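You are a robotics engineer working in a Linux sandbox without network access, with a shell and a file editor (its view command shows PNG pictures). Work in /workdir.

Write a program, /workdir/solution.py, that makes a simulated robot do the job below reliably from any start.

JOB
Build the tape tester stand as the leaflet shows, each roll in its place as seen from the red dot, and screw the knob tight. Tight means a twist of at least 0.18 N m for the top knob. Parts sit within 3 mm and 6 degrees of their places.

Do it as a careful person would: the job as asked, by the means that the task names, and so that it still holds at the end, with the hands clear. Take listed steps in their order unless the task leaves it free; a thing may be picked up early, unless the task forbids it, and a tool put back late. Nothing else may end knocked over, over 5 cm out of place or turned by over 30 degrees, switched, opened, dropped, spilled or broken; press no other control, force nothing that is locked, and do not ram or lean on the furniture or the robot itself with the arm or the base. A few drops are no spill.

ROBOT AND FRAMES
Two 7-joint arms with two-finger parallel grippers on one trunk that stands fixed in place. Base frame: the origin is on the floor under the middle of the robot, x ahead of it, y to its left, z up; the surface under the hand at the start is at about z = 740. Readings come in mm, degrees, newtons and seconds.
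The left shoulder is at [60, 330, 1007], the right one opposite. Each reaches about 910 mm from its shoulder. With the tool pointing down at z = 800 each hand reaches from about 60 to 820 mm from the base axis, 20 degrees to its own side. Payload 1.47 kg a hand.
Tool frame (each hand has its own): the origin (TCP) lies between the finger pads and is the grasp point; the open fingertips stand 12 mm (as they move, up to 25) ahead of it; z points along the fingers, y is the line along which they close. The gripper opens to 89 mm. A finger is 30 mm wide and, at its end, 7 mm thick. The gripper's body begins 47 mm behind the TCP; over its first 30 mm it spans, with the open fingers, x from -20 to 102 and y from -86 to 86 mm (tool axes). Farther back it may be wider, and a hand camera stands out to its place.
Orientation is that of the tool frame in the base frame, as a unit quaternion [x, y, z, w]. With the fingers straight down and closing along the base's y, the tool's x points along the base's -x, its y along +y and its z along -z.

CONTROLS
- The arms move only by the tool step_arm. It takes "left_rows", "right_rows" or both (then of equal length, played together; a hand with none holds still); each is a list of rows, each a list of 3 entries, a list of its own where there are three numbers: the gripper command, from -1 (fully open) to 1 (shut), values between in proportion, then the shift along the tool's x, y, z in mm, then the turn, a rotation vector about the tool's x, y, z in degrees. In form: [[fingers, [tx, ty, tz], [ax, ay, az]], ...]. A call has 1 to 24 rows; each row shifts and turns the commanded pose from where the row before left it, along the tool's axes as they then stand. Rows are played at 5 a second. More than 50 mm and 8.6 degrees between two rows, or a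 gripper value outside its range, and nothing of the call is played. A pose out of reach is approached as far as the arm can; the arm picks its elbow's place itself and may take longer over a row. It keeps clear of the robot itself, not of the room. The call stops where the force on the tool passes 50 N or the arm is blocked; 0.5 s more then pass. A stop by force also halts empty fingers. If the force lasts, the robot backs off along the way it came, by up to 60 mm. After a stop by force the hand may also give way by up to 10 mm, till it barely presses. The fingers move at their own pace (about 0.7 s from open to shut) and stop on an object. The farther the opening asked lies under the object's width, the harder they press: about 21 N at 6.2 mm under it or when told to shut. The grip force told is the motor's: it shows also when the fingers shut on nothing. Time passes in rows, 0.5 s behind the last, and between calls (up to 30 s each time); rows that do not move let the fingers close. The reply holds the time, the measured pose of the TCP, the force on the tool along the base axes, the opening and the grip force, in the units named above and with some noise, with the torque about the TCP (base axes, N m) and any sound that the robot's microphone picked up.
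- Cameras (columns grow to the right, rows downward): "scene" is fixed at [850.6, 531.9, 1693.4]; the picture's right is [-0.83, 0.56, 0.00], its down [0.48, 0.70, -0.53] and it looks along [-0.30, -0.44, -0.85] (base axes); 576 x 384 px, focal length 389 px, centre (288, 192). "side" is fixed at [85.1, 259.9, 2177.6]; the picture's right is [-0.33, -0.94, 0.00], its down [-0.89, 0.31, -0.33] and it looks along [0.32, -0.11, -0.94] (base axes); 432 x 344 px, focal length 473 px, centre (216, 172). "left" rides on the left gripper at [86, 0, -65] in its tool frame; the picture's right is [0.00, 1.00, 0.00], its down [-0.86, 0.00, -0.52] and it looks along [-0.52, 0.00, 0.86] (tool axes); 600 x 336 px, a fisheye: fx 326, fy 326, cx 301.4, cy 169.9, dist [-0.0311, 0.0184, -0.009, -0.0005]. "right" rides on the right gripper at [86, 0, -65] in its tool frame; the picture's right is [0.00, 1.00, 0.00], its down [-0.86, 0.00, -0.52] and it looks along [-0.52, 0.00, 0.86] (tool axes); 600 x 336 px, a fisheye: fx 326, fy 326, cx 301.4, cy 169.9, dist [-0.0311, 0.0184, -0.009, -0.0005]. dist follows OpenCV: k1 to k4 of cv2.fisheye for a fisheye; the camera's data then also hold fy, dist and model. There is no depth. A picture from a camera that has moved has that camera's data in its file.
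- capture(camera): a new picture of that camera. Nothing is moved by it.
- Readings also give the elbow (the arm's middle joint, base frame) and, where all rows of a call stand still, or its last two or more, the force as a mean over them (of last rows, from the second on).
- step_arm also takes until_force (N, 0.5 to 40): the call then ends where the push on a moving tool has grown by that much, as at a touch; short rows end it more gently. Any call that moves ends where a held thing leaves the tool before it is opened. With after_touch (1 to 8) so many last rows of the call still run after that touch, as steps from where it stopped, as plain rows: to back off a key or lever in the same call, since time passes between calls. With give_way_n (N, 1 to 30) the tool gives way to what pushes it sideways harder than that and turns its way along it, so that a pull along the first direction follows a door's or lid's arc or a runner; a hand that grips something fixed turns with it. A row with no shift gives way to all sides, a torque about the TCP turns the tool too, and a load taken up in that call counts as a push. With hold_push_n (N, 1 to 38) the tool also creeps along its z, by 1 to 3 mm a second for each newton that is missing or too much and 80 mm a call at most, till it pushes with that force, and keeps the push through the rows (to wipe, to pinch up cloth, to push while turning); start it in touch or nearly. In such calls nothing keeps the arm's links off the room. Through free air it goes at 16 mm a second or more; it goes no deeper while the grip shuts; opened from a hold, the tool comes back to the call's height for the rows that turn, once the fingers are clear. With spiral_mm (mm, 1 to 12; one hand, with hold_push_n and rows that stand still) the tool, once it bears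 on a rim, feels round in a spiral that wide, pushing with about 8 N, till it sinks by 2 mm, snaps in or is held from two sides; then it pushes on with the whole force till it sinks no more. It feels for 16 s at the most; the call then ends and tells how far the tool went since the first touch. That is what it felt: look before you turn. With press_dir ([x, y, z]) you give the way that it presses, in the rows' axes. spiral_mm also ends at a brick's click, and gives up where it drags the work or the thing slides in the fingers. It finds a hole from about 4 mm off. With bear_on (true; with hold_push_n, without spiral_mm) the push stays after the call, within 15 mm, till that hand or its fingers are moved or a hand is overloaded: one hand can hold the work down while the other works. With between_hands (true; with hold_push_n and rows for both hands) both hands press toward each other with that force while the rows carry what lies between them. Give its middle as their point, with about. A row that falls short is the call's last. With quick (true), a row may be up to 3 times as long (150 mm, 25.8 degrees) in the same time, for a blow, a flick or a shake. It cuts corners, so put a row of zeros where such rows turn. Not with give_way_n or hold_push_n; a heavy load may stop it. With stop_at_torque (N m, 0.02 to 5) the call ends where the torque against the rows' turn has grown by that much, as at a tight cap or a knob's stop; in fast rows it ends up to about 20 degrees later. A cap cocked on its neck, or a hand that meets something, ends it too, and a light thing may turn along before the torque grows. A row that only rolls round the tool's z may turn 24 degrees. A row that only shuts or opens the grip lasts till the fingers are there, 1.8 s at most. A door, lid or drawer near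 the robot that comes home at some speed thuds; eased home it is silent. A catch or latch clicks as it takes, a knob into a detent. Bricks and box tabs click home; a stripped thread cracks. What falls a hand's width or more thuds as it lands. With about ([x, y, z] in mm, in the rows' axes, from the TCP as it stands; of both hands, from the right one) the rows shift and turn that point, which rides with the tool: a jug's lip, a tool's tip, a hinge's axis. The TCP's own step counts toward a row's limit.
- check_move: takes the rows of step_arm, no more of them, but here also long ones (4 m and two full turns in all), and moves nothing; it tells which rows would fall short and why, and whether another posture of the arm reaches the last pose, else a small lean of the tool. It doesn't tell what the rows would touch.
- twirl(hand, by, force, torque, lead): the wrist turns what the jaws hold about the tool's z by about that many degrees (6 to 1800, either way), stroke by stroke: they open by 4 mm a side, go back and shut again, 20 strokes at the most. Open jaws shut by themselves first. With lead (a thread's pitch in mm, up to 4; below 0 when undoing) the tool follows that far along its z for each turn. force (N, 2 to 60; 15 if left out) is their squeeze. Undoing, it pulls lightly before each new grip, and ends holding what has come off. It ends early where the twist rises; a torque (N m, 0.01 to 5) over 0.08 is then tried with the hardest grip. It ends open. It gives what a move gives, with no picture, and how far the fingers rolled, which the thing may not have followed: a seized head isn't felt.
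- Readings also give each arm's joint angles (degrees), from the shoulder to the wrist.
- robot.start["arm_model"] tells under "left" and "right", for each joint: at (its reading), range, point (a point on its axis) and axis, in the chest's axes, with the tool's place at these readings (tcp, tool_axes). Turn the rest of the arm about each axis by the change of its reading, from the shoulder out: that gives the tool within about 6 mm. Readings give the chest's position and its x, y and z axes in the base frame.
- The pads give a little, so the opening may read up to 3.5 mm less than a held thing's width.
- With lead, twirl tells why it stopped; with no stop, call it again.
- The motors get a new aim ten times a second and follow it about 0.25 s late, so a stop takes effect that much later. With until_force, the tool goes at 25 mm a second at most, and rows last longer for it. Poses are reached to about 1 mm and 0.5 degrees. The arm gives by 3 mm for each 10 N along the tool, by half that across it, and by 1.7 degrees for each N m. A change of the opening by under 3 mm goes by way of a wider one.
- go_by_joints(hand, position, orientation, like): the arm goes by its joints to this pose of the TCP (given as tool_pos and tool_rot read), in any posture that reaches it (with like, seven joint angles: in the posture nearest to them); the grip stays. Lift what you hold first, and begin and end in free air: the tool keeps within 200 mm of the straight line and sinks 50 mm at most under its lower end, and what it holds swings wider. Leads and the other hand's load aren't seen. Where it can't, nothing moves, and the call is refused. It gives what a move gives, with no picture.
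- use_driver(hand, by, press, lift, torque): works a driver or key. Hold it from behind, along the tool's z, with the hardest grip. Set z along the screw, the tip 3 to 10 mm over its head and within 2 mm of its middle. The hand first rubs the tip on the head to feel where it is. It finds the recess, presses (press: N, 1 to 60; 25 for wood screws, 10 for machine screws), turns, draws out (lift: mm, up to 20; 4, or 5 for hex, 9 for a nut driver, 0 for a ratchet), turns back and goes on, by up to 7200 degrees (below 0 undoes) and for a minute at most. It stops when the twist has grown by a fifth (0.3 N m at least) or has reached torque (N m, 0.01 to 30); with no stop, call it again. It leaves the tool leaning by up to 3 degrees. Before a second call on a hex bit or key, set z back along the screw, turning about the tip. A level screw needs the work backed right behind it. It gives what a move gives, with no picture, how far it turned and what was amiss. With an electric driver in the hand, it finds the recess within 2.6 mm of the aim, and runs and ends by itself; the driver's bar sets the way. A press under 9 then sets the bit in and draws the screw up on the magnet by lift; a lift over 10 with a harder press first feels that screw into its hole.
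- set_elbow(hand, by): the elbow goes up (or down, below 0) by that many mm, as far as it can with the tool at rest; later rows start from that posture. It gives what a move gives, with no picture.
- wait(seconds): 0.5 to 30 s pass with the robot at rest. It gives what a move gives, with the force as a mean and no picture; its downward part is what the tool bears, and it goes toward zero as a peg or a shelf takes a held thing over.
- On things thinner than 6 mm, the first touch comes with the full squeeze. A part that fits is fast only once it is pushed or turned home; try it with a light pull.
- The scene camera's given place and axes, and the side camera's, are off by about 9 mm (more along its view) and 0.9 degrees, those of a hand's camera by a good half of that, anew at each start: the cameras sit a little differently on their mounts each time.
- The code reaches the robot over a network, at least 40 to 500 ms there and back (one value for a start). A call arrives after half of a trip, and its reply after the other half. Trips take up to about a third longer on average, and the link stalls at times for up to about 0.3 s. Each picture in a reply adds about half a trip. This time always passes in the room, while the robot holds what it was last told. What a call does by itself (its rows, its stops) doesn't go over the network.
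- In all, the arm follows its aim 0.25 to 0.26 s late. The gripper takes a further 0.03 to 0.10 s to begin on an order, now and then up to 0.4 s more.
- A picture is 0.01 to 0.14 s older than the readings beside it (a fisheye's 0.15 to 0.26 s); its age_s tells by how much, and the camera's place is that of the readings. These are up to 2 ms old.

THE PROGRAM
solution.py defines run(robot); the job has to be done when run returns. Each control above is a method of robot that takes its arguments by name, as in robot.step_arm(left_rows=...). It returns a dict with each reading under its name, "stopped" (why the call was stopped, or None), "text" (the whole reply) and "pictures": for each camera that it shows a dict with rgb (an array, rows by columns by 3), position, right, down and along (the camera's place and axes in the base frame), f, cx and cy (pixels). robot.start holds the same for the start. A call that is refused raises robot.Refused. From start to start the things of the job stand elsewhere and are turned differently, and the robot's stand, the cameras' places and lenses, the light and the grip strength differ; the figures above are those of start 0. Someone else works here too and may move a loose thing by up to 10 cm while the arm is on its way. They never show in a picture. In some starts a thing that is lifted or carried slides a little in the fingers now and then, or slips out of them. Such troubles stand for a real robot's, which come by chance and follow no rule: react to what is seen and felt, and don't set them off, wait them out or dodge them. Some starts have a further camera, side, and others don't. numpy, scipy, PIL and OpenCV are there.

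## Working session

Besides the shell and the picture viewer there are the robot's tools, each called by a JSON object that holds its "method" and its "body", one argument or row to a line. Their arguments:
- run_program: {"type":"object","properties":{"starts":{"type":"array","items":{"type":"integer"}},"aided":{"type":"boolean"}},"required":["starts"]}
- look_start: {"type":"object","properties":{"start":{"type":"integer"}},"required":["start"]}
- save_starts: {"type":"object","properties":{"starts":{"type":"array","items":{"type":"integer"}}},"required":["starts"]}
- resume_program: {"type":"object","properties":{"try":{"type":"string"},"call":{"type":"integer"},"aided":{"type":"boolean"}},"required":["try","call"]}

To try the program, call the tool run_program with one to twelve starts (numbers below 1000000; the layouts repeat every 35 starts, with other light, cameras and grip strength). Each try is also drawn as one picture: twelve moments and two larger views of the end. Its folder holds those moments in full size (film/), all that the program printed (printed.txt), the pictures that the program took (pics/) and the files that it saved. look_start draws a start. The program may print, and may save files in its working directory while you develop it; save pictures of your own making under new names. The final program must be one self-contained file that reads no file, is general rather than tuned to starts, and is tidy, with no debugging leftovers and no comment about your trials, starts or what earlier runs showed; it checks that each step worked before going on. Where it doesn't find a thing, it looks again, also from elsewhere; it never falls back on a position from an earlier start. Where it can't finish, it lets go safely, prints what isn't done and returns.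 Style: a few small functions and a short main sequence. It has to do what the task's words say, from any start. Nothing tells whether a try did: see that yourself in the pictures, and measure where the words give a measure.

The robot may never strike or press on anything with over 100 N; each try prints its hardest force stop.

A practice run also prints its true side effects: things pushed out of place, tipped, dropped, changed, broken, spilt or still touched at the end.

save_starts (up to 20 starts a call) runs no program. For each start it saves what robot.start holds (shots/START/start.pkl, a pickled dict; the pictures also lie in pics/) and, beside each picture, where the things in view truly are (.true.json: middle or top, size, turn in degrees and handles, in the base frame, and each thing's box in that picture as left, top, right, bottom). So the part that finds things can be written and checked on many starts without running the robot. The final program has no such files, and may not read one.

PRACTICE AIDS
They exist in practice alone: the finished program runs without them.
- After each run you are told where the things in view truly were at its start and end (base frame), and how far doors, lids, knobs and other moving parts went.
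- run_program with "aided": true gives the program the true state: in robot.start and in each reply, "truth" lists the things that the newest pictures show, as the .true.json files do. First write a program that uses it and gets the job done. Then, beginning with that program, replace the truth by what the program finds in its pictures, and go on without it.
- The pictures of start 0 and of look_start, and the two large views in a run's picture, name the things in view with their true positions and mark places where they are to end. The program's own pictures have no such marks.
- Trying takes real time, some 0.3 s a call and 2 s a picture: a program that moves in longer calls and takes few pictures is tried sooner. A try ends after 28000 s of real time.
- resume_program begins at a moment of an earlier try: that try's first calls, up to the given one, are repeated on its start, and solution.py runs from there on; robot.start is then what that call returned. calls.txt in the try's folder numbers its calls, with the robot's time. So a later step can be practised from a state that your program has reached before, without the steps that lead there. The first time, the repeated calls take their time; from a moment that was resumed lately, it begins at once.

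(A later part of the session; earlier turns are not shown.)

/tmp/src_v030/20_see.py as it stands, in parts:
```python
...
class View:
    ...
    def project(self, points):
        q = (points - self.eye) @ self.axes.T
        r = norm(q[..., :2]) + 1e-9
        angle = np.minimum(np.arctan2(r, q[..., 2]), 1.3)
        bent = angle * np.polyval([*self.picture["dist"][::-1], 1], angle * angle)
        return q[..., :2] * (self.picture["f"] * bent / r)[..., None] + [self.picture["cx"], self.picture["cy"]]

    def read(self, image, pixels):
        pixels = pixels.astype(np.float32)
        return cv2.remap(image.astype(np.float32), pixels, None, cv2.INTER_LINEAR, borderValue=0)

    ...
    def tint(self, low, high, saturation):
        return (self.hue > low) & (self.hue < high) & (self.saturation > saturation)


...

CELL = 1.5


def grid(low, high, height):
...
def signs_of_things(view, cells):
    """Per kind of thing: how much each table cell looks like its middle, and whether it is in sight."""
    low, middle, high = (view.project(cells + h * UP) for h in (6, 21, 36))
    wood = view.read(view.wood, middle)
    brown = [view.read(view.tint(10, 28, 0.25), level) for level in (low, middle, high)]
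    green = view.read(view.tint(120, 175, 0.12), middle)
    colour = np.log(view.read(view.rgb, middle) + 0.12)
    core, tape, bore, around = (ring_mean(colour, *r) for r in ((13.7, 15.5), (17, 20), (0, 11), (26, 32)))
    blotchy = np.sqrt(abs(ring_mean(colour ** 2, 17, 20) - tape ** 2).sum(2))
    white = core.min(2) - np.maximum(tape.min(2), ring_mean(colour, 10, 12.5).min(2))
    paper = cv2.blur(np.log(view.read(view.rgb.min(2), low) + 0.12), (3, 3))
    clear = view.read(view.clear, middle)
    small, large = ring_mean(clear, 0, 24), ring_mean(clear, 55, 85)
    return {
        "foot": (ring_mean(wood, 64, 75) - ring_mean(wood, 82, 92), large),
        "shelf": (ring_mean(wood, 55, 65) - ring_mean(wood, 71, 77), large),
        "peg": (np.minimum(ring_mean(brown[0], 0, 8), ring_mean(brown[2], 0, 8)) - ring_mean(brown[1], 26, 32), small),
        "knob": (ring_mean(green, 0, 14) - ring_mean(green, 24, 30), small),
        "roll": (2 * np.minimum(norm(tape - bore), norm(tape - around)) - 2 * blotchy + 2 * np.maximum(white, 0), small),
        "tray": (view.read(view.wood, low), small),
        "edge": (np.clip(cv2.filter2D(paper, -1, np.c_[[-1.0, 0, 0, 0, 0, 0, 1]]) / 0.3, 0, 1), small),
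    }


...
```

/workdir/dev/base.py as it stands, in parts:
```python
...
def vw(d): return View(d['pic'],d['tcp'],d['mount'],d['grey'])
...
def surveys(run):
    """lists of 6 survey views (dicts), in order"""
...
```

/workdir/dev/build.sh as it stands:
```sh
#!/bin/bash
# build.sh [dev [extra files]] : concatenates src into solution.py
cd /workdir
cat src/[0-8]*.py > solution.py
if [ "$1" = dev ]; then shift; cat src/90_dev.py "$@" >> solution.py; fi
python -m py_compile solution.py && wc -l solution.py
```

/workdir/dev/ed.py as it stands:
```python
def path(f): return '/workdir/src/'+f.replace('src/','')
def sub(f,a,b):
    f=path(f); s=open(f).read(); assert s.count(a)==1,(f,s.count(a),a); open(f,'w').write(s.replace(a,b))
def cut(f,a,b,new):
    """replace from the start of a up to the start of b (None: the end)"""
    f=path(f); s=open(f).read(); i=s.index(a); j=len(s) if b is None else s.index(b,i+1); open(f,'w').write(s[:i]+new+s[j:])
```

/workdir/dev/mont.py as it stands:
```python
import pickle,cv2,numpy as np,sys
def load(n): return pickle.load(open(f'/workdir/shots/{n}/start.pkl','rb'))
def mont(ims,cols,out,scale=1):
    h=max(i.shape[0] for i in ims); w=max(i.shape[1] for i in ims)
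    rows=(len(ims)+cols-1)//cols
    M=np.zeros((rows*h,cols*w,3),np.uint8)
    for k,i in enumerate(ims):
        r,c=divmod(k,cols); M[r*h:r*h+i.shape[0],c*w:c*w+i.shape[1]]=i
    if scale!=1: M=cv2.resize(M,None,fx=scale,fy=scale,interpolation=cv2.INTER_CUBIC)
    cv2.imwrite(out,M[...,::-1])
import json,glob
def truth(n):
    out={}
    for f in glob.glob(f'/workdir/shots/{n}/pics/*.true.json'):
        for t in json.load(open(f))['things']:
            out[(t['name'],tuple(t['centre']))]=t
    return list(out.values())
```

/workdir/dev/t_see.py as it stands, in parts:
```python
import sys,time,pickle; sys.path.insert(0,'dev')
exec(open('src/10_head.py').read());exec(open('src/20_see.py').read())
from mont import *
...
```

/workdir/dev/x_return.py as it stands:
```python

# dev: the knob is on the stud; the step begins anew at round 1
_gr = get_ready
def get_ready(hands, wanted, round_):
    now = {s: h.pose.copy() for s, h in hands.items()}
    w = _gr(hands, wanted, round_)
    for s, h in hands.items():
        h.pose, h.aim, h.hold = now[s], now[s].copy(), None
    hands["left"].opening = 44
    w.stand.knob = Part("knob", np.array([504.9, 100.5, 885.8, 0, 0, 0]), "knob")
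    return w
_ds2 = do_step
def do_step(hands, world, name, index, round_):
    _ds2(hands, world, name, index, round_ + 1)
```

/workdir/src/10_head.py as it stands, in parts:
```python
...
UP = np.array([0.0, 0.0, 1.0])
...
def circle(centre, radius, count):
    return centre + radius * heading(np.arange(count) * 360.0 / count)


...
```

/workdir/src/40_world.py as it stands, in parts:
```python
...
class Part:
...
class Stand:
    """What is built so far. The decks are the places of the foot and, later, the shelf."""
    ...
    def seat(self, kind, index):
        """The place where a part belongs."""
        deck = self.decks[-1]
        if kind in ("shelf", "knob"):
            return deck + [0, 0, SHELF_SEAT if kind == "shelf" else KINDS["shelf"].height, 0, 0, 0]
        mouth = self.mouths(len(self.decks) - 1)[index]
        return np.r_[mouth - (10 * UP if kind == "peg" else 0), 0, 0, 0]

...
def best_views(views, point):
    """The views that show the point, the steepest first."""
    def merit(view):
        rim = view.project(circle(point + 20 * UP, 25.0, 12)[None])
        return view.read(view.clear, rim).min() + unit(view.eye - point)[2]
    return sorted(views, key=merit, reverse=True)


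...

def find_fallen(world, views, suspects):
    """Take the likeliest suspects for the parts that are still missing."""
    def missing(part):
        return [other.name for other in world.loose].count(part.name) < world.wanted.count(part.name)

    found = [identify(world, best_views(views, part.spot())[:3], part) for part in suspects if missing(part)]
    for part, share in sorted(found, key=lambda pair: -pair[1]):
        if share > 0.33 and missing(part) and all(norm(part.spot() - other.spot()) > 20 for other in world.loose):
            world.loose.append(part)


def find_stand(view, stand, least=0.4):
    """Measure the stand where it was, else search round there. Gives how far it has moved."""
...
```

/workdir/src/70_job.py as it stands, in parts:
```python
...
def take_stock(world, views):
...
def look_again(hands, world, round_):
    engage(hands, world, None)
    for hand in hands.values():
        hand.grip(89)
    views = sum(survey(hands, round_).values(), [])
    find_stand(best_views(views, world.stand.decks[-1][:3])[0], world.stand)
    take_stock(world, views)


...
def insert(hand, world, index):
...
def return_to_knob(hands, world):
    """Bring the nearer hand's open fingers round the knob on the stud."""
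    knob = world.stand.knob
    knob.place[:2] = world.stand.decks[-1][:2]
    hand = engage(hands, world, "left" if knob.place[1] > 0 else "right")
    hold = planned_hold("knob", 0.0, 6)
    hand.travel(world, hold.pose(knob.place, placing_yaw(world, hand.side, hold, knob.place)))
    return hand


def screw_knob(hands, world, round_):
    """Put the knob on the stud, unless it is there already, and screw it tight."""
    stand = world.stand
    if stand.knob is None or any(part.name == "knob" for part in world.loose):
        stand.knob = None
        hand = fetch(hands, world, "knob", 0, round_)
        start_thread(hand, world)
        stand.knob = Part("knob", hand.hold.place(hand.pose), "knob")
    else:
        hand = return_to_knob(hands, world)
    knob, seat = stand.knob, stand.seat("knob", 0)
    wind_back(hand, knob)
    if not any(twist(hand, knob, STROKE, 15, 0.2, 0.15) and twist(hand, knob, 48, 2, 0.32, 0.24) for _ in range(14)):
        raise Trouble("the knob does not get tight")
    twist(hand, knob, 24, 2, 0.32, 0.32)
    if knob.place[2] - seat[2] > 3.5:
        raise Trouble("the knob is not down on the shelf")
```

```bash
cd /workdir && python - <<'E'
import sys; sys.path.insert(0,'dev')
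from ed import *
sub('40_world.py','''def find_fallen(world, views, suspects):''','''def knob_on_stud(stand, views):
    """The knob, if the steepest views all show it on the stud."""
    place = stand.seat("knob", 0) + [0, 0, 4, 0, 0, 0]
    inside = circle(place[:3] + 18 * UP, 6.0, 12)[None]
    green = [view.read(view.tint(*KNOB_TINT), view.project(inside)).mean() for view in best_views(views, place[:3])[:3]]
    return Part("knob", place, "knob") if min(green) > 0.5 else None


def find_fallen(world, views, suspects):''')
sub('20_see.py','view.tint(120, 175, 0.12)','view.tint(*KNOB_TINT)')
sub('20_see.py','CELL = 1.5\n','CELL = 1.5\nKNOB_TINT = (120, 175, 0.12)\n')
sub('70_job.py','''    find_stand(best_views(views, world.stand.decks[-1][:3])[0], world.stand)
    take_stock(world, views)
''','''    stand = world.stand
    find_stand(best_views(views, stand.decks[-1][:3])[0], stand)
    stand.knob = knob_on_stud(stand, views) if world.wanted == ["knob"] else None
    if stand.knob is None:
        take_stock(world, views)
''')
sub('70_job.py','''    if stand.knob is None or any(part.name == "knob" for part in world.loose):
        stand.knob = None
''','''    if stand.knob is None:
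''')
sub('70_job.py','''    knob.place[:2] = world.stand.decks[-1][:2]
''','')
E
cat dev/base.py; grep -l "STEP knob 0 round 1" runs/*/log.txt
```

```text
import sys,time,pickle,glob; sys.path.insert(0,'/workdir/dev')
for f in sorted(glob.glob('/workdir/src/[0-8]*.py')): exec(compile(open(f).read(),f,'exec'))
from mont import *
np.set_printoptions(suppress=True,precision=2,linewidth=200)
def draw(view,items,zoom=3,box=None):
    im=cv2.resize(np.ascontiguousarray(view.picture['rgb']),None,fx=zoom,fy=zoom,interpolation=cv2.INTER_CUBIC)
    allp=[]
    for o,p in items:
        o,_=in_sight(view,o,p)
        px=view.project(placed(o[:,:3],p));allp.append(px)
        for u in px: cv2.circle(im,tuple(np.round((u+.5)*zoom-.5).astype(int)),1,(0,255,255),-1)
    if box:
        c=np.clip(np.vstack(allp).mean(0),box,[600-box,336-box]).astype(int)
        im=im[(c[1]-box)*zoom:(c[1]+box)*zoom,(c[0]-box)*zoom:(c[0]+box)*zoom]
    return im
def mk(s,m,grey): return View(s['pic'],np.array(s['r'][s['side']+'_tool_pos']),m,grey)
def m0(s): return np.r_[stated_axes(s['pic'])@(s['pic']['position']-s['r'][s['side']+'_tool_pos']),0,0,0]
def views(run):
    V=pickle.load(open(glob.glob(f'/workdir/runs/{run}*/views.pkl')[0] if '/' not in run else run+'/views.pkl','rb'))
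    return V
def vw(d): return View(d['pic'],d['tcp'],d['mount'],d['grey'])
def gamma(im,g=0.55): return (255*(im/255.)**g).astype(np.uint8)
def save(name,ims,cols):
    h=max(i.shape[0] for i in ims);w=max(i.shape[1] for i in ims)
    rows=-(-len(ims)//cols);out=np.zeros((rows*h,cols*w,3),np.uint8)
    for k,i in enumerate(ims): out[k//cols*h:k//cols*h+i.shape[0],k%cols*w:k%cols*w+i.shape[1]]=i
    cv2.imwrite('/workdir/view/'+name+'.png',out[...,::-1])
def label(im,t):
    im=np.ascontiguousarray(im);cv2.putText(im,str(t),(3,14),0,0.45,(0,0,0),3);cv2.putText(im,str(t),(3,14),0,0.45,(255,255,0),1);return im
def draw_fit(d,f,zoom=4,box=45,place=None,outline=None,g=0.6):
    v=vw(d);o=f['outline'].astype(float) if outline is None else outline;p=f['place'] if place is None else place
    im=gamma(cv2.resize(np.ascontiguousarray(v.picture['rgb']),None,fx=zoom,fy=zoom,interpolation=cv2.INTER_CUBIC),g)
    oo,_=in_sight(v,o,p);px=v.project(placed(oo[:,:3],p))
    for u in px: cv2.circle(im,tuple(np.round((u+.5)*zoom-.5).astype(int)),1,(0,255,255),-1)
    if box:
        c=np.clip(px.mean(0) if len(px) else np.array([300,168]),box,[600-box,336-box]).astype(int)
        im=im[(c[1]-box)*zoom:(c[1]+box)*zoom,(c[0]-box)*zoom:(c[0]+box)*zoom]
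    return im
def surveys(run):
    """lists of 6 survey views (dicts), in order"""
    V=views(run); out=[]; cur=[]
    for i,d in enumerate(V):
        d['i']=i
        if abs(d['pose'][2]-1105)<4 and abs(wrap(d['pose'][3]))<3 and d['pose'][4]>10:
            cur.append(d)
            if len(cur)==6: out.append(cur); cur=[]
        else: cur=[]
    last={d['side']:d['mount'] for d in V}
    for s in out:
        for d in s: d['mount']=last[d['side']]
    return out
def ortho(vs,cells,h=20):
    tot=0;w=1e-6
    for v in vs:
        px=v.project(cells+h*UP); wt=(unit(v.eye-cells)[...,2]**12*v.read(v.clear,px))[...,None]
        tot=tot+wt*v.read(v.rgb,px); w=w+wt
    return np.clip(tot/w*130,0,255).astype(np.uint8)
def up(im): return np.ascontiguousarray(im[::-1,::-1])
runs/011_start1/log.txt
runs/017_start1/log.txt
runs/020_start12/log.txt
runs/025_start12/log.txt
runs/028_start19/log.txt
runs/030_start42/log.txt
runs/032_start36/log.txt
```

```bash
cd /workdir && cat > /tmp/k.py <<'E'
exec(open('/workdir/dev/base.py').read())
for run in ['032_start36','020_start12','025_start12','028_start19','030_start42']:
    try:
        st=pickle.load(open(f'runs/{run}/states.pkl','rb'))
    except Exception as e: print(run,e); continue
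    last=pickle.loads(st[max(st)]); stand=Stand(**{k:v for k,v in last['stand'].items() if k in('decks','pegs','rolls')})
    k0=min(k for k in st if pickle.loads(st[k])['step'][0]=='knob')
    for s in surveys(run):
        if s[0]['call']<k0: continue
        vs=[vw(d) for d in s]
        try: find_stand(best_views(vs,stand.decks[-1][:3])[0],stand)
        except Trouble as t: print(t)
        place = stand.seat("knob", 0) + [0, 0, 4, 0, 0, 0]
        inside = circle(place[:3] + 18 * UP, 6.0, 12)[None]
        print(run,s[0]['call'],[round(float(v.read(v.tint(*KNOB_TINT), v.project(inside)).mean()),2) for v in best_views(vs, place[:3])], knob_on_stud(stand,vs) is not None)
E
python /tmp/k.py
```

```text
032_start36 574 [1.0, 1.0, 0.0, 1.0, 0.0, 0.0] False
032_start36 598 [0.72, 1.0, 0.0, 0.0, 1.0, 0.0] False
032_start36 622 [1.0, 1.0, 1.0, 1.0, 0.0, 0.0] True
032_start36 646 [1.0, 1.0, 0.1, 0.0, 1.0, 0.0] False
032_start36 670 [0.67, 1.0, 0.0, 0.0, 1.0, 0.0] False
032_start36 694 [1.0, 1.0, 1.0, 1.0, 0.0, 0.0] True
032_start36 718 [1.0, 1.0, 0.01, 0.0, 1.0, 0.0] False
032_start36 742 [0.71, 1.0, 0.0, 0.0, 1.0, 0.0] False
032_start36 766 [1.0, 1.0, 1.0, 1.0, 0.0, 0.0] True
032_start36 790 [1.0, 0.01, 0.0, 1.0, 1.0, 0.0] False
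020_start12 556 [0.0, 0.0, 0.0, 0.0, 0.0, 0.0] False
020_start12 576 [0.0, 0.0, 0.0, 0.0, 0.0, 0.0] False
020_start12 604 [0.08, 0.0, 0.0, 0.0, 0.0, 0.0] False
020_start12 633 [0.0, 0.0, 0.0, 0.0, 0.0, 0.0] False
020_start12 653 [0.01, 0.0, 0.0, 0.0, 0.0, 0.0] False
020_start12 681 [0.15, 0.0, 0.0, 0.0, 0.0, 0.0] False
025_start12 583 [0.0, 0.0, 0.0, 0.0, 0.0, 0.0] False
025_start12 628 [0.0, 0.0, 0.0, 0.0, 0.0, 0.0] False
025_start12 667 [0.16, 0.0, 0.0, 0.0, 0.0, 0.0] False
025_start12 707 [0.0, 0.0, 0.0, 0.0, 0.0, 0.0] False
025_start12 731 [0.0, 0.0, 0.0, 0.0, 0.0, 0.0] False
025_start12 782 [0.09, 0.0, 0.0, 0.0, 0.0, 0.0] False
028_start19 608 [0.0, 0.1, 0.0, 0.0, 0.0, 0.0] False
030_start42 597 [0.0, 0.0, 0.0, 0.0, 0.0, 0.0] False
030_start42 670 [0.0, 0.0, 0.0, 0.0, 0.0, 0.0] False
030_start42 715 [0.0, 0.0, 0.0, 0.0, 0.0, 0.0] False
```

```bash
cd /workdir && python - <<'E'
import sys; sys.path.insert(0,'dev')
from ed import *
cut('40_world.py','def knob_on_stud','def find_fallen','''def knob_on_stud(stand, views):
    """The knob, if two views or more show it on the stud."""
    place = stand.seat("knob", 0) + [0, 0, 4, 0, 0, 0]
    inside = circle(place[:3] + 18 * UP, 6.0, 12)[None]
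    shown = [view.read(view.tint(*KNOB_TINT), view.project(inside)).mean() > 0.5 for view in views]
    return Part("knob", place, "knob") if sum(shown) >= 2 else None


''')
E
python /tmp/k.py | awk '{print $1,$NF}' | sort | uniq -c; dev/resume.sh 030_start36 563 dev/x_return.py
```

```text
      6 020_start12 False
      6 025_start12 False
      1 028_start19 False
      3 030_start42 False
     10 032_start36 True
1530 solution.py
```

{"method": "resume_program", "body": {
  "try": "030_start36",
  "call": 661
}}

```text
start 36: the program ran to its end; ended at 1185 s after 61 calls; force stops 0; side effects: none; picture: runs/033_start36/film.png
truly, at the start (base frame, mm): tester stand foot middle [504.0, 101.0, 817.0], turned 10.0 degrees; wooden peg middle [395.0, 281.0, 759.0], turned 174.0 degrees; red tester roll middle [346.0, -186.0, 750.0], turned 29.0 degrees; wooden peg middle [661.0, 432.0, 763.0], turned -124.0 degrees; yellow tester roll middle [759.0, 99.0, 750.0], turned 108.0 degrees; wooden peg middle [592.0, 311.0, 759.0], turned 43.0 degrees; green tester roll middle [555.0, 237.0, 750.0], turned -157.0 degrees; wooden peg middle [891.0, 440.0, 759.0], turned -72.0 degrees; blue tester roll middle [839.0, -145.0, 750.0], turned -59.0 degrees; round shelf middle [695.0, 229.0, 765.0], turned -91.0 degrees; wooden peg middle [459.0, 379.0, 759.0], turned -172.0 degrees; pink tester roll middle [624.0, -52.0, 754.0], turned -16.0 degrees; wooden peg middle [595.0, 543.0, 759.0], turned 20.0 degrees; orange tester roll middle [533.0, -304.0, 750.0], turned -110.0 degrees; wooden peg middle [696.0, 120.0, 759.0], turned 98.0 degrees; teal tester roll middle [560.0, -61.0, 754.0], turned -90.0 degrees
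truly, at the end (base frame, mm): tester stand foot middle [505.0, 101.0, 817.0], turned 9.0 degrees; wooden peg middle [475.0, 59.0, 773.0], turned -107.0 degrees; red tester roll middle [475.0, 59.0, 774.0], turned 39.0 degrees; wooden peg middle [534.0, 142.0, 773.0], turned 94.0 degrees; yellow tester roll middle [546.0, 72.0, 774.0], turned -113.0 degrees; wooden peg middle [470.0, 127.0, 858.0], turned -17.0 degrees; green tester roll middle [534.0, 141.0, 774.0], turned 172.0 degrees; wooden peg middle [480.0, 66.0, 858.0], turned -11.0 degrees; blue tester roll middle [464.0, 132.0, 774.0], turned -69.0 degrees; round shelf middle [505.0, 101.0, 859.0], turned -171.0 degrees; wooden peg middle [541.0, 76.0, 858.0], turned 107.0 degrees; pink tester roll middle [480.0, 67.0, 859.0], turned -46.0 degrees; wooden peg middle [463.0, 131.0, 773.0], turned -41.0 degrees; orange tester roll middle [541.0, 76.0, 859.0], turned -82.0 degrees; wooden peg middle [546.0, 72.0, 773.0], turned -123.0 degrees; teal tester roll middle [531.0, 138.0, 859.0], turned -180.0 degrees
The stand is built and the knob is tight.
```

```bash
cd /workdir; tail -28 runs/033_start36/log.txt | cut -c1-230
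```

```text
#598 1154.1 l go_b  at [504.7 100.8 916.8 122.8  -0. ] e [ 0. -0. -0.] w 44.0/0.1 F [-1.5, 0.0, -0.4]  
#599 1154.8 l step  at [504.5 100.7 916.6 122.8  -0. ] e [-0.1 -0.6 -0.2] w 44.0/0.0 F [-0.6, 0.8, 0.5]  
#600 1155.8 l step  at [504.5 100.7 916.7 122.8  -0. ] e [-0.1 -0.6 -0.1] w 32.1/25.2 F [-0.6, -1.2, -0.4]  
#601 1156.8 l step {'hold_push_n': 5.04, 'stop_at_torque': 0.15} at [504.7 100.6 916.5 113.1  -0.1] e [ 0.1 -0.7 -0.3] w 31.1/24.7 F [0.5, 1.3, -0.7] T [0.07, -0.09, -0.2] stopped in row 2 (left hand): the torque grew by the amoun
#602 1157.7 l step  at [504.7 100.5 916.6 113.3  -0.2] e [ 0.  -0.1  0.1] w 43.6/0.1 F [0.2, -0.1, 0.0]  
#603 1158.8 l wait  at [504.7 100.6 916.5 113.3  -0.2] e [0. 0. 0.] w 43.6/0.0 F [-0.1, 0.0, 0.9]  
   fit v7 wind_back [504.8 100.7 885.8   0.    0.  279. ] d [ 0.23 -0.58 -0.37  0.    0.    0.  ] q 0.86
#605 1159.7 l go_b  at [504.7 100.5 916.5 113.3  -0.2] e [ 0. -0.  0.] w 43.6/0.0 F [-0.3, 0.1, -0.2]  
#606 1160.5 l step  at [504.7 100.6 916.5 122.8  -0.2] e [-0.1 -0.1  0.1] w 43.6/0.0 F [0.6, 0.1, -0.5]  
#607 1161.5 l step  at [504.7 100.7 916.5 122.8  -0.2] e [-0.1  0.   0.1] w 31.9/24.7 F [0.6, -0.1, 0.0]  
#608 1164.1 l step {'hold_push_n': 7.904, 'stop_at_torque': 0.24} at [505.3  99.  914.  110.4  -0.1] e [ 0.5 -1.7 -2.4] w 31.3/25.0 F [0.7, -0.3, -0.2] T [0.02, -0.01, -0.12] stopped in row 7 (left hand): the torque grew by the am
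#609 1165.1 l step  at [505.3  99.  913.9 110.4  -0.1] e [ 0.   0.  -0.1] w 44.6/0.1 F [-1.0, -0.6, -0.7]  
#610 1166.1 l wait  at [505.3  99.  914.  110.4  -0.1] e [0. 0. 0.] w 44.6/0.0 F [-0.1, -1.1, -0.7]  
   fit v8 wind_back [504.9 100.7 885.6   0.    0.  279. ] d [ 0.04  0.04 -0.18  0.    0.    0.  ] q 0.83
#612 1167.0 l go_b  at [504.9 100.1 916.5 110.4  -0.1] e [-0.  0.  0.] w 44.6/0.1 F [0.3, -1.5, 0.2]  
#613 1167.8 l step  at [504.9 101.5 916.2 122.8  -0.1] e [ 0.   0.8 -0. ] w 44.6/0.2 F [0.6, 0.2, 0.6]  
#614 1168.8 l step  at [504.4 101.1 916.4 122.8  -0.1] e [-0.5  0.4  0.2] w 32.3/24.5 F [-1.8, 0.3, -0.4]  
#615 1173.3 l step {'hold_push_n': 7.84, 'stop_at_torque': 0.32} at [505.1  99.4 912.1  99.1  -0.2] e [ 0.2 -1.3 -4.1] w 31.5/25.3 F [-2.0, -3.0, 6.4] T [-0.03, 0.05, 0.16]  
#616 1174.7 l step  at [505.1  99.4 912.   99.1  -0.1] e [ 0.2 -1.3 -4.2] w 43.9/0.0 F [0.4, 0.5, -0.2]  
#617 1175.8 l wait  at [505.1  99.4 912.1  99.1  -0.1] e [ 0.2 -1.3 -4.1] w 43.9/0.2 F [0.1, -0.2, -0.1]  
   fit v9 wind_back [505.1 100.7 885.7   0.    0.  279. ] d [0.24 0.   0.05 0.   0.   0.  ] q 0.90
#619 1176.7 l go_b  at [505.3 101.1 916.6  99.1  -0.2] e [0. 0. 0.] w 43.9/0.0 F [-0.6, 0.4, -0.2]  
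#620 1177.7 l step  at [505.3 100.5 916.3 122.9  -0.1] e [ 0.2 -0.2  0. ] w 43.6/0.1 F [-0.1, -0.3, -0.4]  
#621 1179.2 l step  at [505.9 101.9 985.2 122.7  -0.1] e [0.8 1.2 0.2] w 43.6/0.0 F [0.2, 0.1, 1.1]  
#622 1181.2 l go_b  at [ 453.3  267.2 1023.    76.6   -0.2] e [-0.  0.  0.] w 43.6/0.1 F [0.5, -1.0, 0.7]  
#623 1183.2 l go_b  at [ 401.9  433.9 1061.6   38.4    0.1] e [-0.  0.  0.] w 43.6/0.1 F [0.3, 0.5, 0.1]  
#624 1185.2 l go_b  at [ 350.4  600.3 1099.7    0.2    0.1] e [-0.  0.  0.] w 43.6/0.1 F [-0.5, 0.1, -0.5]  
END real 70 cpu 2
```

```bash
cd /workdir && grep -h "^TROUBLE" runs/019*/log.txt runs/020*/log.txt runs/021*/log.txt runs/028*/log.txt runs/030*/log.txt | sort | uniq -c | sort -rn | head -30; grep -h "^SLID" runs/019*/log.txt runs/020*/log.txt runs/021*/log.txt runs/028*/log.txt runs/030*/log.txt | sed 's/offset=array//' | cut -c1-130
```

```text
     38 TROUBLE the peg is not where it was
     26 TROUBLE no hand can get at the peg
     21 TROUBLE the hand met something on its way
     14 TROUBLE the peg has left the fingers
     11 TROUBLE no peg is in sight
     11 TROUBLE it did not work out
      6 TROUBLE the stand is not in sight
      5 TROUBLE go_by_joints was refused: it found no way there; nothing moved
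      4 TROUBLE the knob has left the fingers
      4 TROUBLE the green is not where it was
      3 TROUBLE the knob is not where it was
      2 TROUBLE the knob has shifted
      2 TROUBLE the foot or the leaflet is not in sight
      2 TROUBLE the foot is not where it was
      2 TROUBLE no purple is in sight
      2 TROUBLE no pink is in sight
      2 TROUBLE no knob is in sight
      1 TROUBLE the shelf has left the fingers
      1 TROUBLE the red is not where it was
      1 TROUBLE the purple is not where it was
      1 TROUBLE the peg does not go in
      1 TROUBLE the hand met something on its way up
      1 TROUBLE the arm fell short
      1 TROUBLE no red is in sight
      1 TROUBLE no orange is in sight
SLID 12.669890932775905 Hold(kind='peg', ([-15.17,   0.18,  39.96]), lean=np.float64(28.066752709767968), twist=np.float64(-297.76
SLID 2.9595502352230247 Hold(kind='peg', ([-16.98,   0.61,  45.25]), lean=25.0, twist=np.float64(-322.1587209701538))
SLID 3.4865172185841526 Hold(kind='peg', ([-17.54,   0.73,  45.52]), lean=25.0, twist=np.float64(-305.0393486022949))
SLID 3.2120599554789253 Hold(kind='roll', ([-12.56,   0.04,  34.32]), lean=25.0, twist=np.float64(-50.10512161254883))
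SLID 2.7344980926658926 Hold(kind='peg', ([-16.48,   0.04,  44.73]), lean=25.0, twist=np.float64(-62.06272506713867))
SLID 4.952513660105591 Hold(kind='peg', ([-15.63,   0.07,  44.98]), lean=np.float64(29.272307181519523), twist=np.float64(-68.2401
SLID 3.067493882866847 Hold(kind='roll', ([-11.94,  -0.06,  32.1 ]), lean=np.float64(26.623855067850123), twist=np.float64(-290.92
SLID 3.4056426847409713 Hold(kind='peg', ([-8.66,  0.27, 41.28]), lean=np.float64(14.54289992350099), twist=np.float64(-35.7457389
SLID 3.824494040102868 Hold(kind='peg', ([-10.5 ,   0.27,  40.35]), lean=np.float64(14.640361688876844), twist=np.float64(-332.012
SLID 2.2215624606292175 Hold(kind='peg', ([-9.04,  0.16, 41.58]), lean=np.float64(13.720447917693248), twist=np.float64(-341.20322
SLID 2.990671147842219 Hold(kind='peg', ([-7.49,  0.5 , 41.12]), lean=np.float64(14.108826770195343), twist=np.float64(-302.412208
SLID 3.07821868169661 Hold(kind='roll', ([-8.1 ,  0.03, 32.75]), lean=12.0, twist=np.float64(-66.53923416137695))
SLID 6.4900515413651725 Hold(kind='shelf', ([-30.56,   0.55,  52.65]), lean=35.0, twist=np.float64(-44.48157209114537))
SLID 3.0757792144297684 Hold(kind='shelf', ([-32.55,   0.31,  54.98]), lean=35.0, twist=np.float64(-44.50778024931091))
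SLID 2.0922418310528386 Hold(kind='roll', ([-16.47,   0.04,  30.16]), lean=35.0, twist=np.float64(-236.24444198608398))
SLID 2.845834710691475 Hold(kind='shelf', ([-21.9 ,   0.06,  55.42]), lean=np.float64(25.0), width=29, twist=np.float64(-21.706199
SLID 3.6388274960941547 Hold(kind='roll', ([-14.19,   0.35,  33.43]), lean=np.float64(25.0), width=43, twist=np.float64(-72.793364
SLID 2.449863786749862 Hold(kind='peg', ([-16.49,   0.33,  45.61]), lean=np.float64(25.0), width=26, twist=np.float64(-101.3853317
SLID 3.1632314078275354 Hold(kind='roll', ([-13.46,  -0.02,  33.91]), lean=np.float64(25.0), width=43, twist=np.float64(10.8343665
SLID 2.0101197026521898 Hold(kind='roll', ([-12.84,  -0.18,  33.37]), lean=np.float64(25.0), width=43, twist=np.float64(84.3767509
SLID 7.5958701901468135 Hold(kind='shelf', ([-24.84,  -0.04,  57.89]), lean=np.float64(25.0), width=29, twist=np.float64(-22.21817
SLID 2.6828653888765115 Hold(kind='roll', ([-17.25,  -0.13,  30.51]), lean=np.float64(35.0), width=43, twist=np.float64(-161.17326
SLID 3.1027804169885944 Hold(kind='peg', ([-17.49,   0.2 ,  44.93]), lean=np.float64(25.0), width=26, twist=np.float64(-78.2358852
SLID 3.3170127051562814 Hold(kind='peg', ([-17.81,   0.1 ,  44.45]), lean=np.float64(25.0), width=26, twist=np.float64(-38.4446925
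```

```bash
cd /workdir && for f in runs/019*/log.txt runs/020*/log.txt runs/021*/log.txt runs/028*/log.txt runs/030*/log.txt; do grep -B1 -A3 "has left the fingers" $f | grep -E "^#" | grep -vE "w (3[0-9]|4[0-9]|5[0-9])\.[0-9]/0\." | head -8 | cut -c1-150 | sed "s|^|$(echo $f | cut -d/ -f2) |"; done | head -60
```

```text
019_start2 #144 248.1 l go_b  at [644.8  94.7 984.5 -80.   25. ] e [ 0. -0. -0.] w 18.2/2.4 F [-0.4, 0.3, 0.3]  ['heard: thud']
019_start2 #145 249.2 l step {'until_force': 4} at [644.3  95.  980.7 -80.   25. ] e [ -0.1   0.3 163.3] w 0.0/17.5 F [0.8, -0.3, -0.1] stopped in row 2 (left ha
019_start2 #146 250.0 l step  at [643.9  95.2 984.9 -80.   25. ] e [-0.4  0.2 -0.1] w 0.0/18.1 F [-0.6, -0.5, -0.3]  
019_start3 #132 223.5 l go_b  at [595.2 144.1 985.2 -89.8  25. ] e [ 0. -0.  0.] w 25.4/28.3 F [0.1, 1.3, -0.2]  
019_start3 #133 228.4 l step {'until_force': 4} at [594.3 143.9 883.4 -89.9  25. ] e [-1.1 -0.3 66.7] w 0.0/22.9 F [0.5, 0.7, 0.5] stopped in row 15 (left hand):
019_start3 #134 230.2 l step  at [593.7 143.8 984.1 -89.8  24.9] e [-0.6 -0.1 -0.9] w 0.0/23.3 F [0.4, 0.5, -0.3]  
020_start12 #548 1010.8 r step  at [758.9  79.8 775.2  10.   35. ] e [-0.3  0.3 -0.6] w 31.5/28.2 F [0.2, -0.1, 0.3]  
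020_start12 #549 1012.5 r step  at [759.   79.3 820.3  10.   35. ] e [-0.2 -0.2 -0.5] w 0.0/22.0 F [-0.1, 0.7, -0.1]  
020_start12 #550 1013.4 l step  at [ 350.6  598.8 1100.3    0.1    0.1] e [ 0.6 -1.2  0.3] w 89.1/0.1 F [-0.6, 0.4, 0.7] stopped in row 1 (right hand): the held t
020_start12 #712 1273.2 l go_b  at [417.3  19.8 985.1  10.   25.3] e [-0. -0.  0.] w 34.0/27.9 F [-0.1, 0.2, -0.8]  
020_start12 #713 1281.0 l step {'until_force': 4} at [417.8  19.6 805.3  10.   25.3] e [ 0.1  0.  -0.4] w 0.2/23.0 F [-0.2, -0.3, -0.5]  
020_start12 #714 1282.0 l step  at [418.7  19.2 807.3  10.1  25.4] e [   1.    -0.4 -177.7] w 0.2/22.4 F [0.8, 0.1, 1.6] stopped in row 1 (left hand): the held th
021_start19 #314 544.1 r step  at [492.4 332.6 830.7  59.8  24.9] e [ 1.3 -0.   0.7] w 25.5/28.3 F [0.0, 0.1, 0.6]  
021_start19 #315 547.0 r step  at [474.  307.1 987.   59.8  24.9] e [-0.8 -0.4  2. ] w 0.0/22.6 F [0.6, 0.9, 0.1] stopped in row 8 (right hand): the held thing le
021_start19 #316 548.7 r go_b  at [ 442.9   94.3 1041.    50.2   16.8] e [-0. -0.  0.] w 0.0/23.0 F [0.5, 0.8, -0.4]  
021_start19 #378 647.0 l step  at [505.6 215.3 830.9  39.9  25. ] e [-0.3 -2.   0.9] w 26.2/28.0 F [-0.2, 0.1, -0.7]  
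021_start19 #379 649.6 l step  at [506.1 217.2 975.1  39.9  25. ] e [ 0.2 -0.1 -9.9] w 0.2/21.7 F [0.0, -0.7, 1.2] stopped in row 8 (left hand): the held thing le
021_start19 #380 650.7 l step  at [505.2 217.  983.7  39.8  24.9] e [-0.9 -0.2 -1.3] w 0.2/22.3 F [0.4, 0.7, -0.4]  
021_start20 #86 146.0 l go_b  at [515.5 -47.7 985.5  -0.   25. ] e [ 0. -0.  0.] w 26.1/26.1 F [0.1, -0.3, -1.3]  
021_start20 #87 151.5 l step {'until_force': 4} at [515.  -47.7 870.3  -0.   24.8] e [-0.7  0.  55.2] w 0.0/19.6 F [-0.4, 0.2, -0.9] stopped in row 16 (left hand)
021_start20 #88 153.4 l step  at [512.3 -47.4 986.4   0.   24.8] e [-2.7  0.3  1.4] w 0.0/19.8 F [0.7, 0.4, 0.4]  
021_start21 #96 180.6 l go_b  at [524.1  55.7 985.1 -79.7  25.1] e [ 0. -0.  0.] w 22.9/1.8 F [0.6, -0.2, -0.7]  ['heard: thud']
021_start21 #97 181.7 l step {'until_force': 4} at [523.7  55.8 983.9 -79.7  25. ] e [ -0.2   0.1 167.6] w 0.0/19.8 F [-0.8, -0.4, -0.9] stopped in row 2 (left ha
021_start21 #98 183.3 l go_b  at [ 436.7  328.7 1042.4  -46.4   12.9] e [-0.  0.  0.] w 0.0/19.6 F [0.4, -0.8, -0.4]  
021_start29 #66 109.2 l go_b  at [435.5  74.5 985.2 -80.2  35.1] e [ 0. -0.  0.] w 26.1/22.3 F [0.3, -0.5, -0.5]  
021_start29 #67 114.0 l step {'until_force': 4} at [436.1  74.3 886.9 -80.1  35.1] e [ 1.3  0.1 69.6] w 0.0/17.4 F [0.3, 0.7, 0.1] stopped in row 14 (left hand): 
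021_start29 #68 116.4 l step  at [436.2  74.  985.3 -80.1  35.1] e [ 0.1 -0.3  0.3] w 0.0/17.8 F [0.0, 0.8, -0.8]  
021_start29 #159 275.9 l step  at [509.4 403.6 984.9 -50.   24.8] e [ 1.1  1.9 -0.1] w 25.6/21.5 F [0.4, -1.2, -0.3]  
021_start29 #160 279.2 l go_b  at [441.4 196.8 984.7 -10.1  24.9] e [-0. -0. -0.] w 0.0/18.0 F [0.1, -0.7, -0.3] stopped (left hand): the held thing left the tool
021_start29 #161 280.7 l go_b  at [ 396.   399.2 1042.7   -5.5   12.9] e [-0.  0.  0.] w 0.0/18.1 F [-0.8, -0.6, 0.9]  
```

```bash
cd /workdir && rm -rf /tmp/src_v034 && cp -r src /tmp/src_v034 && dev/build.sh dev
```

```text
1508 solution.py
```

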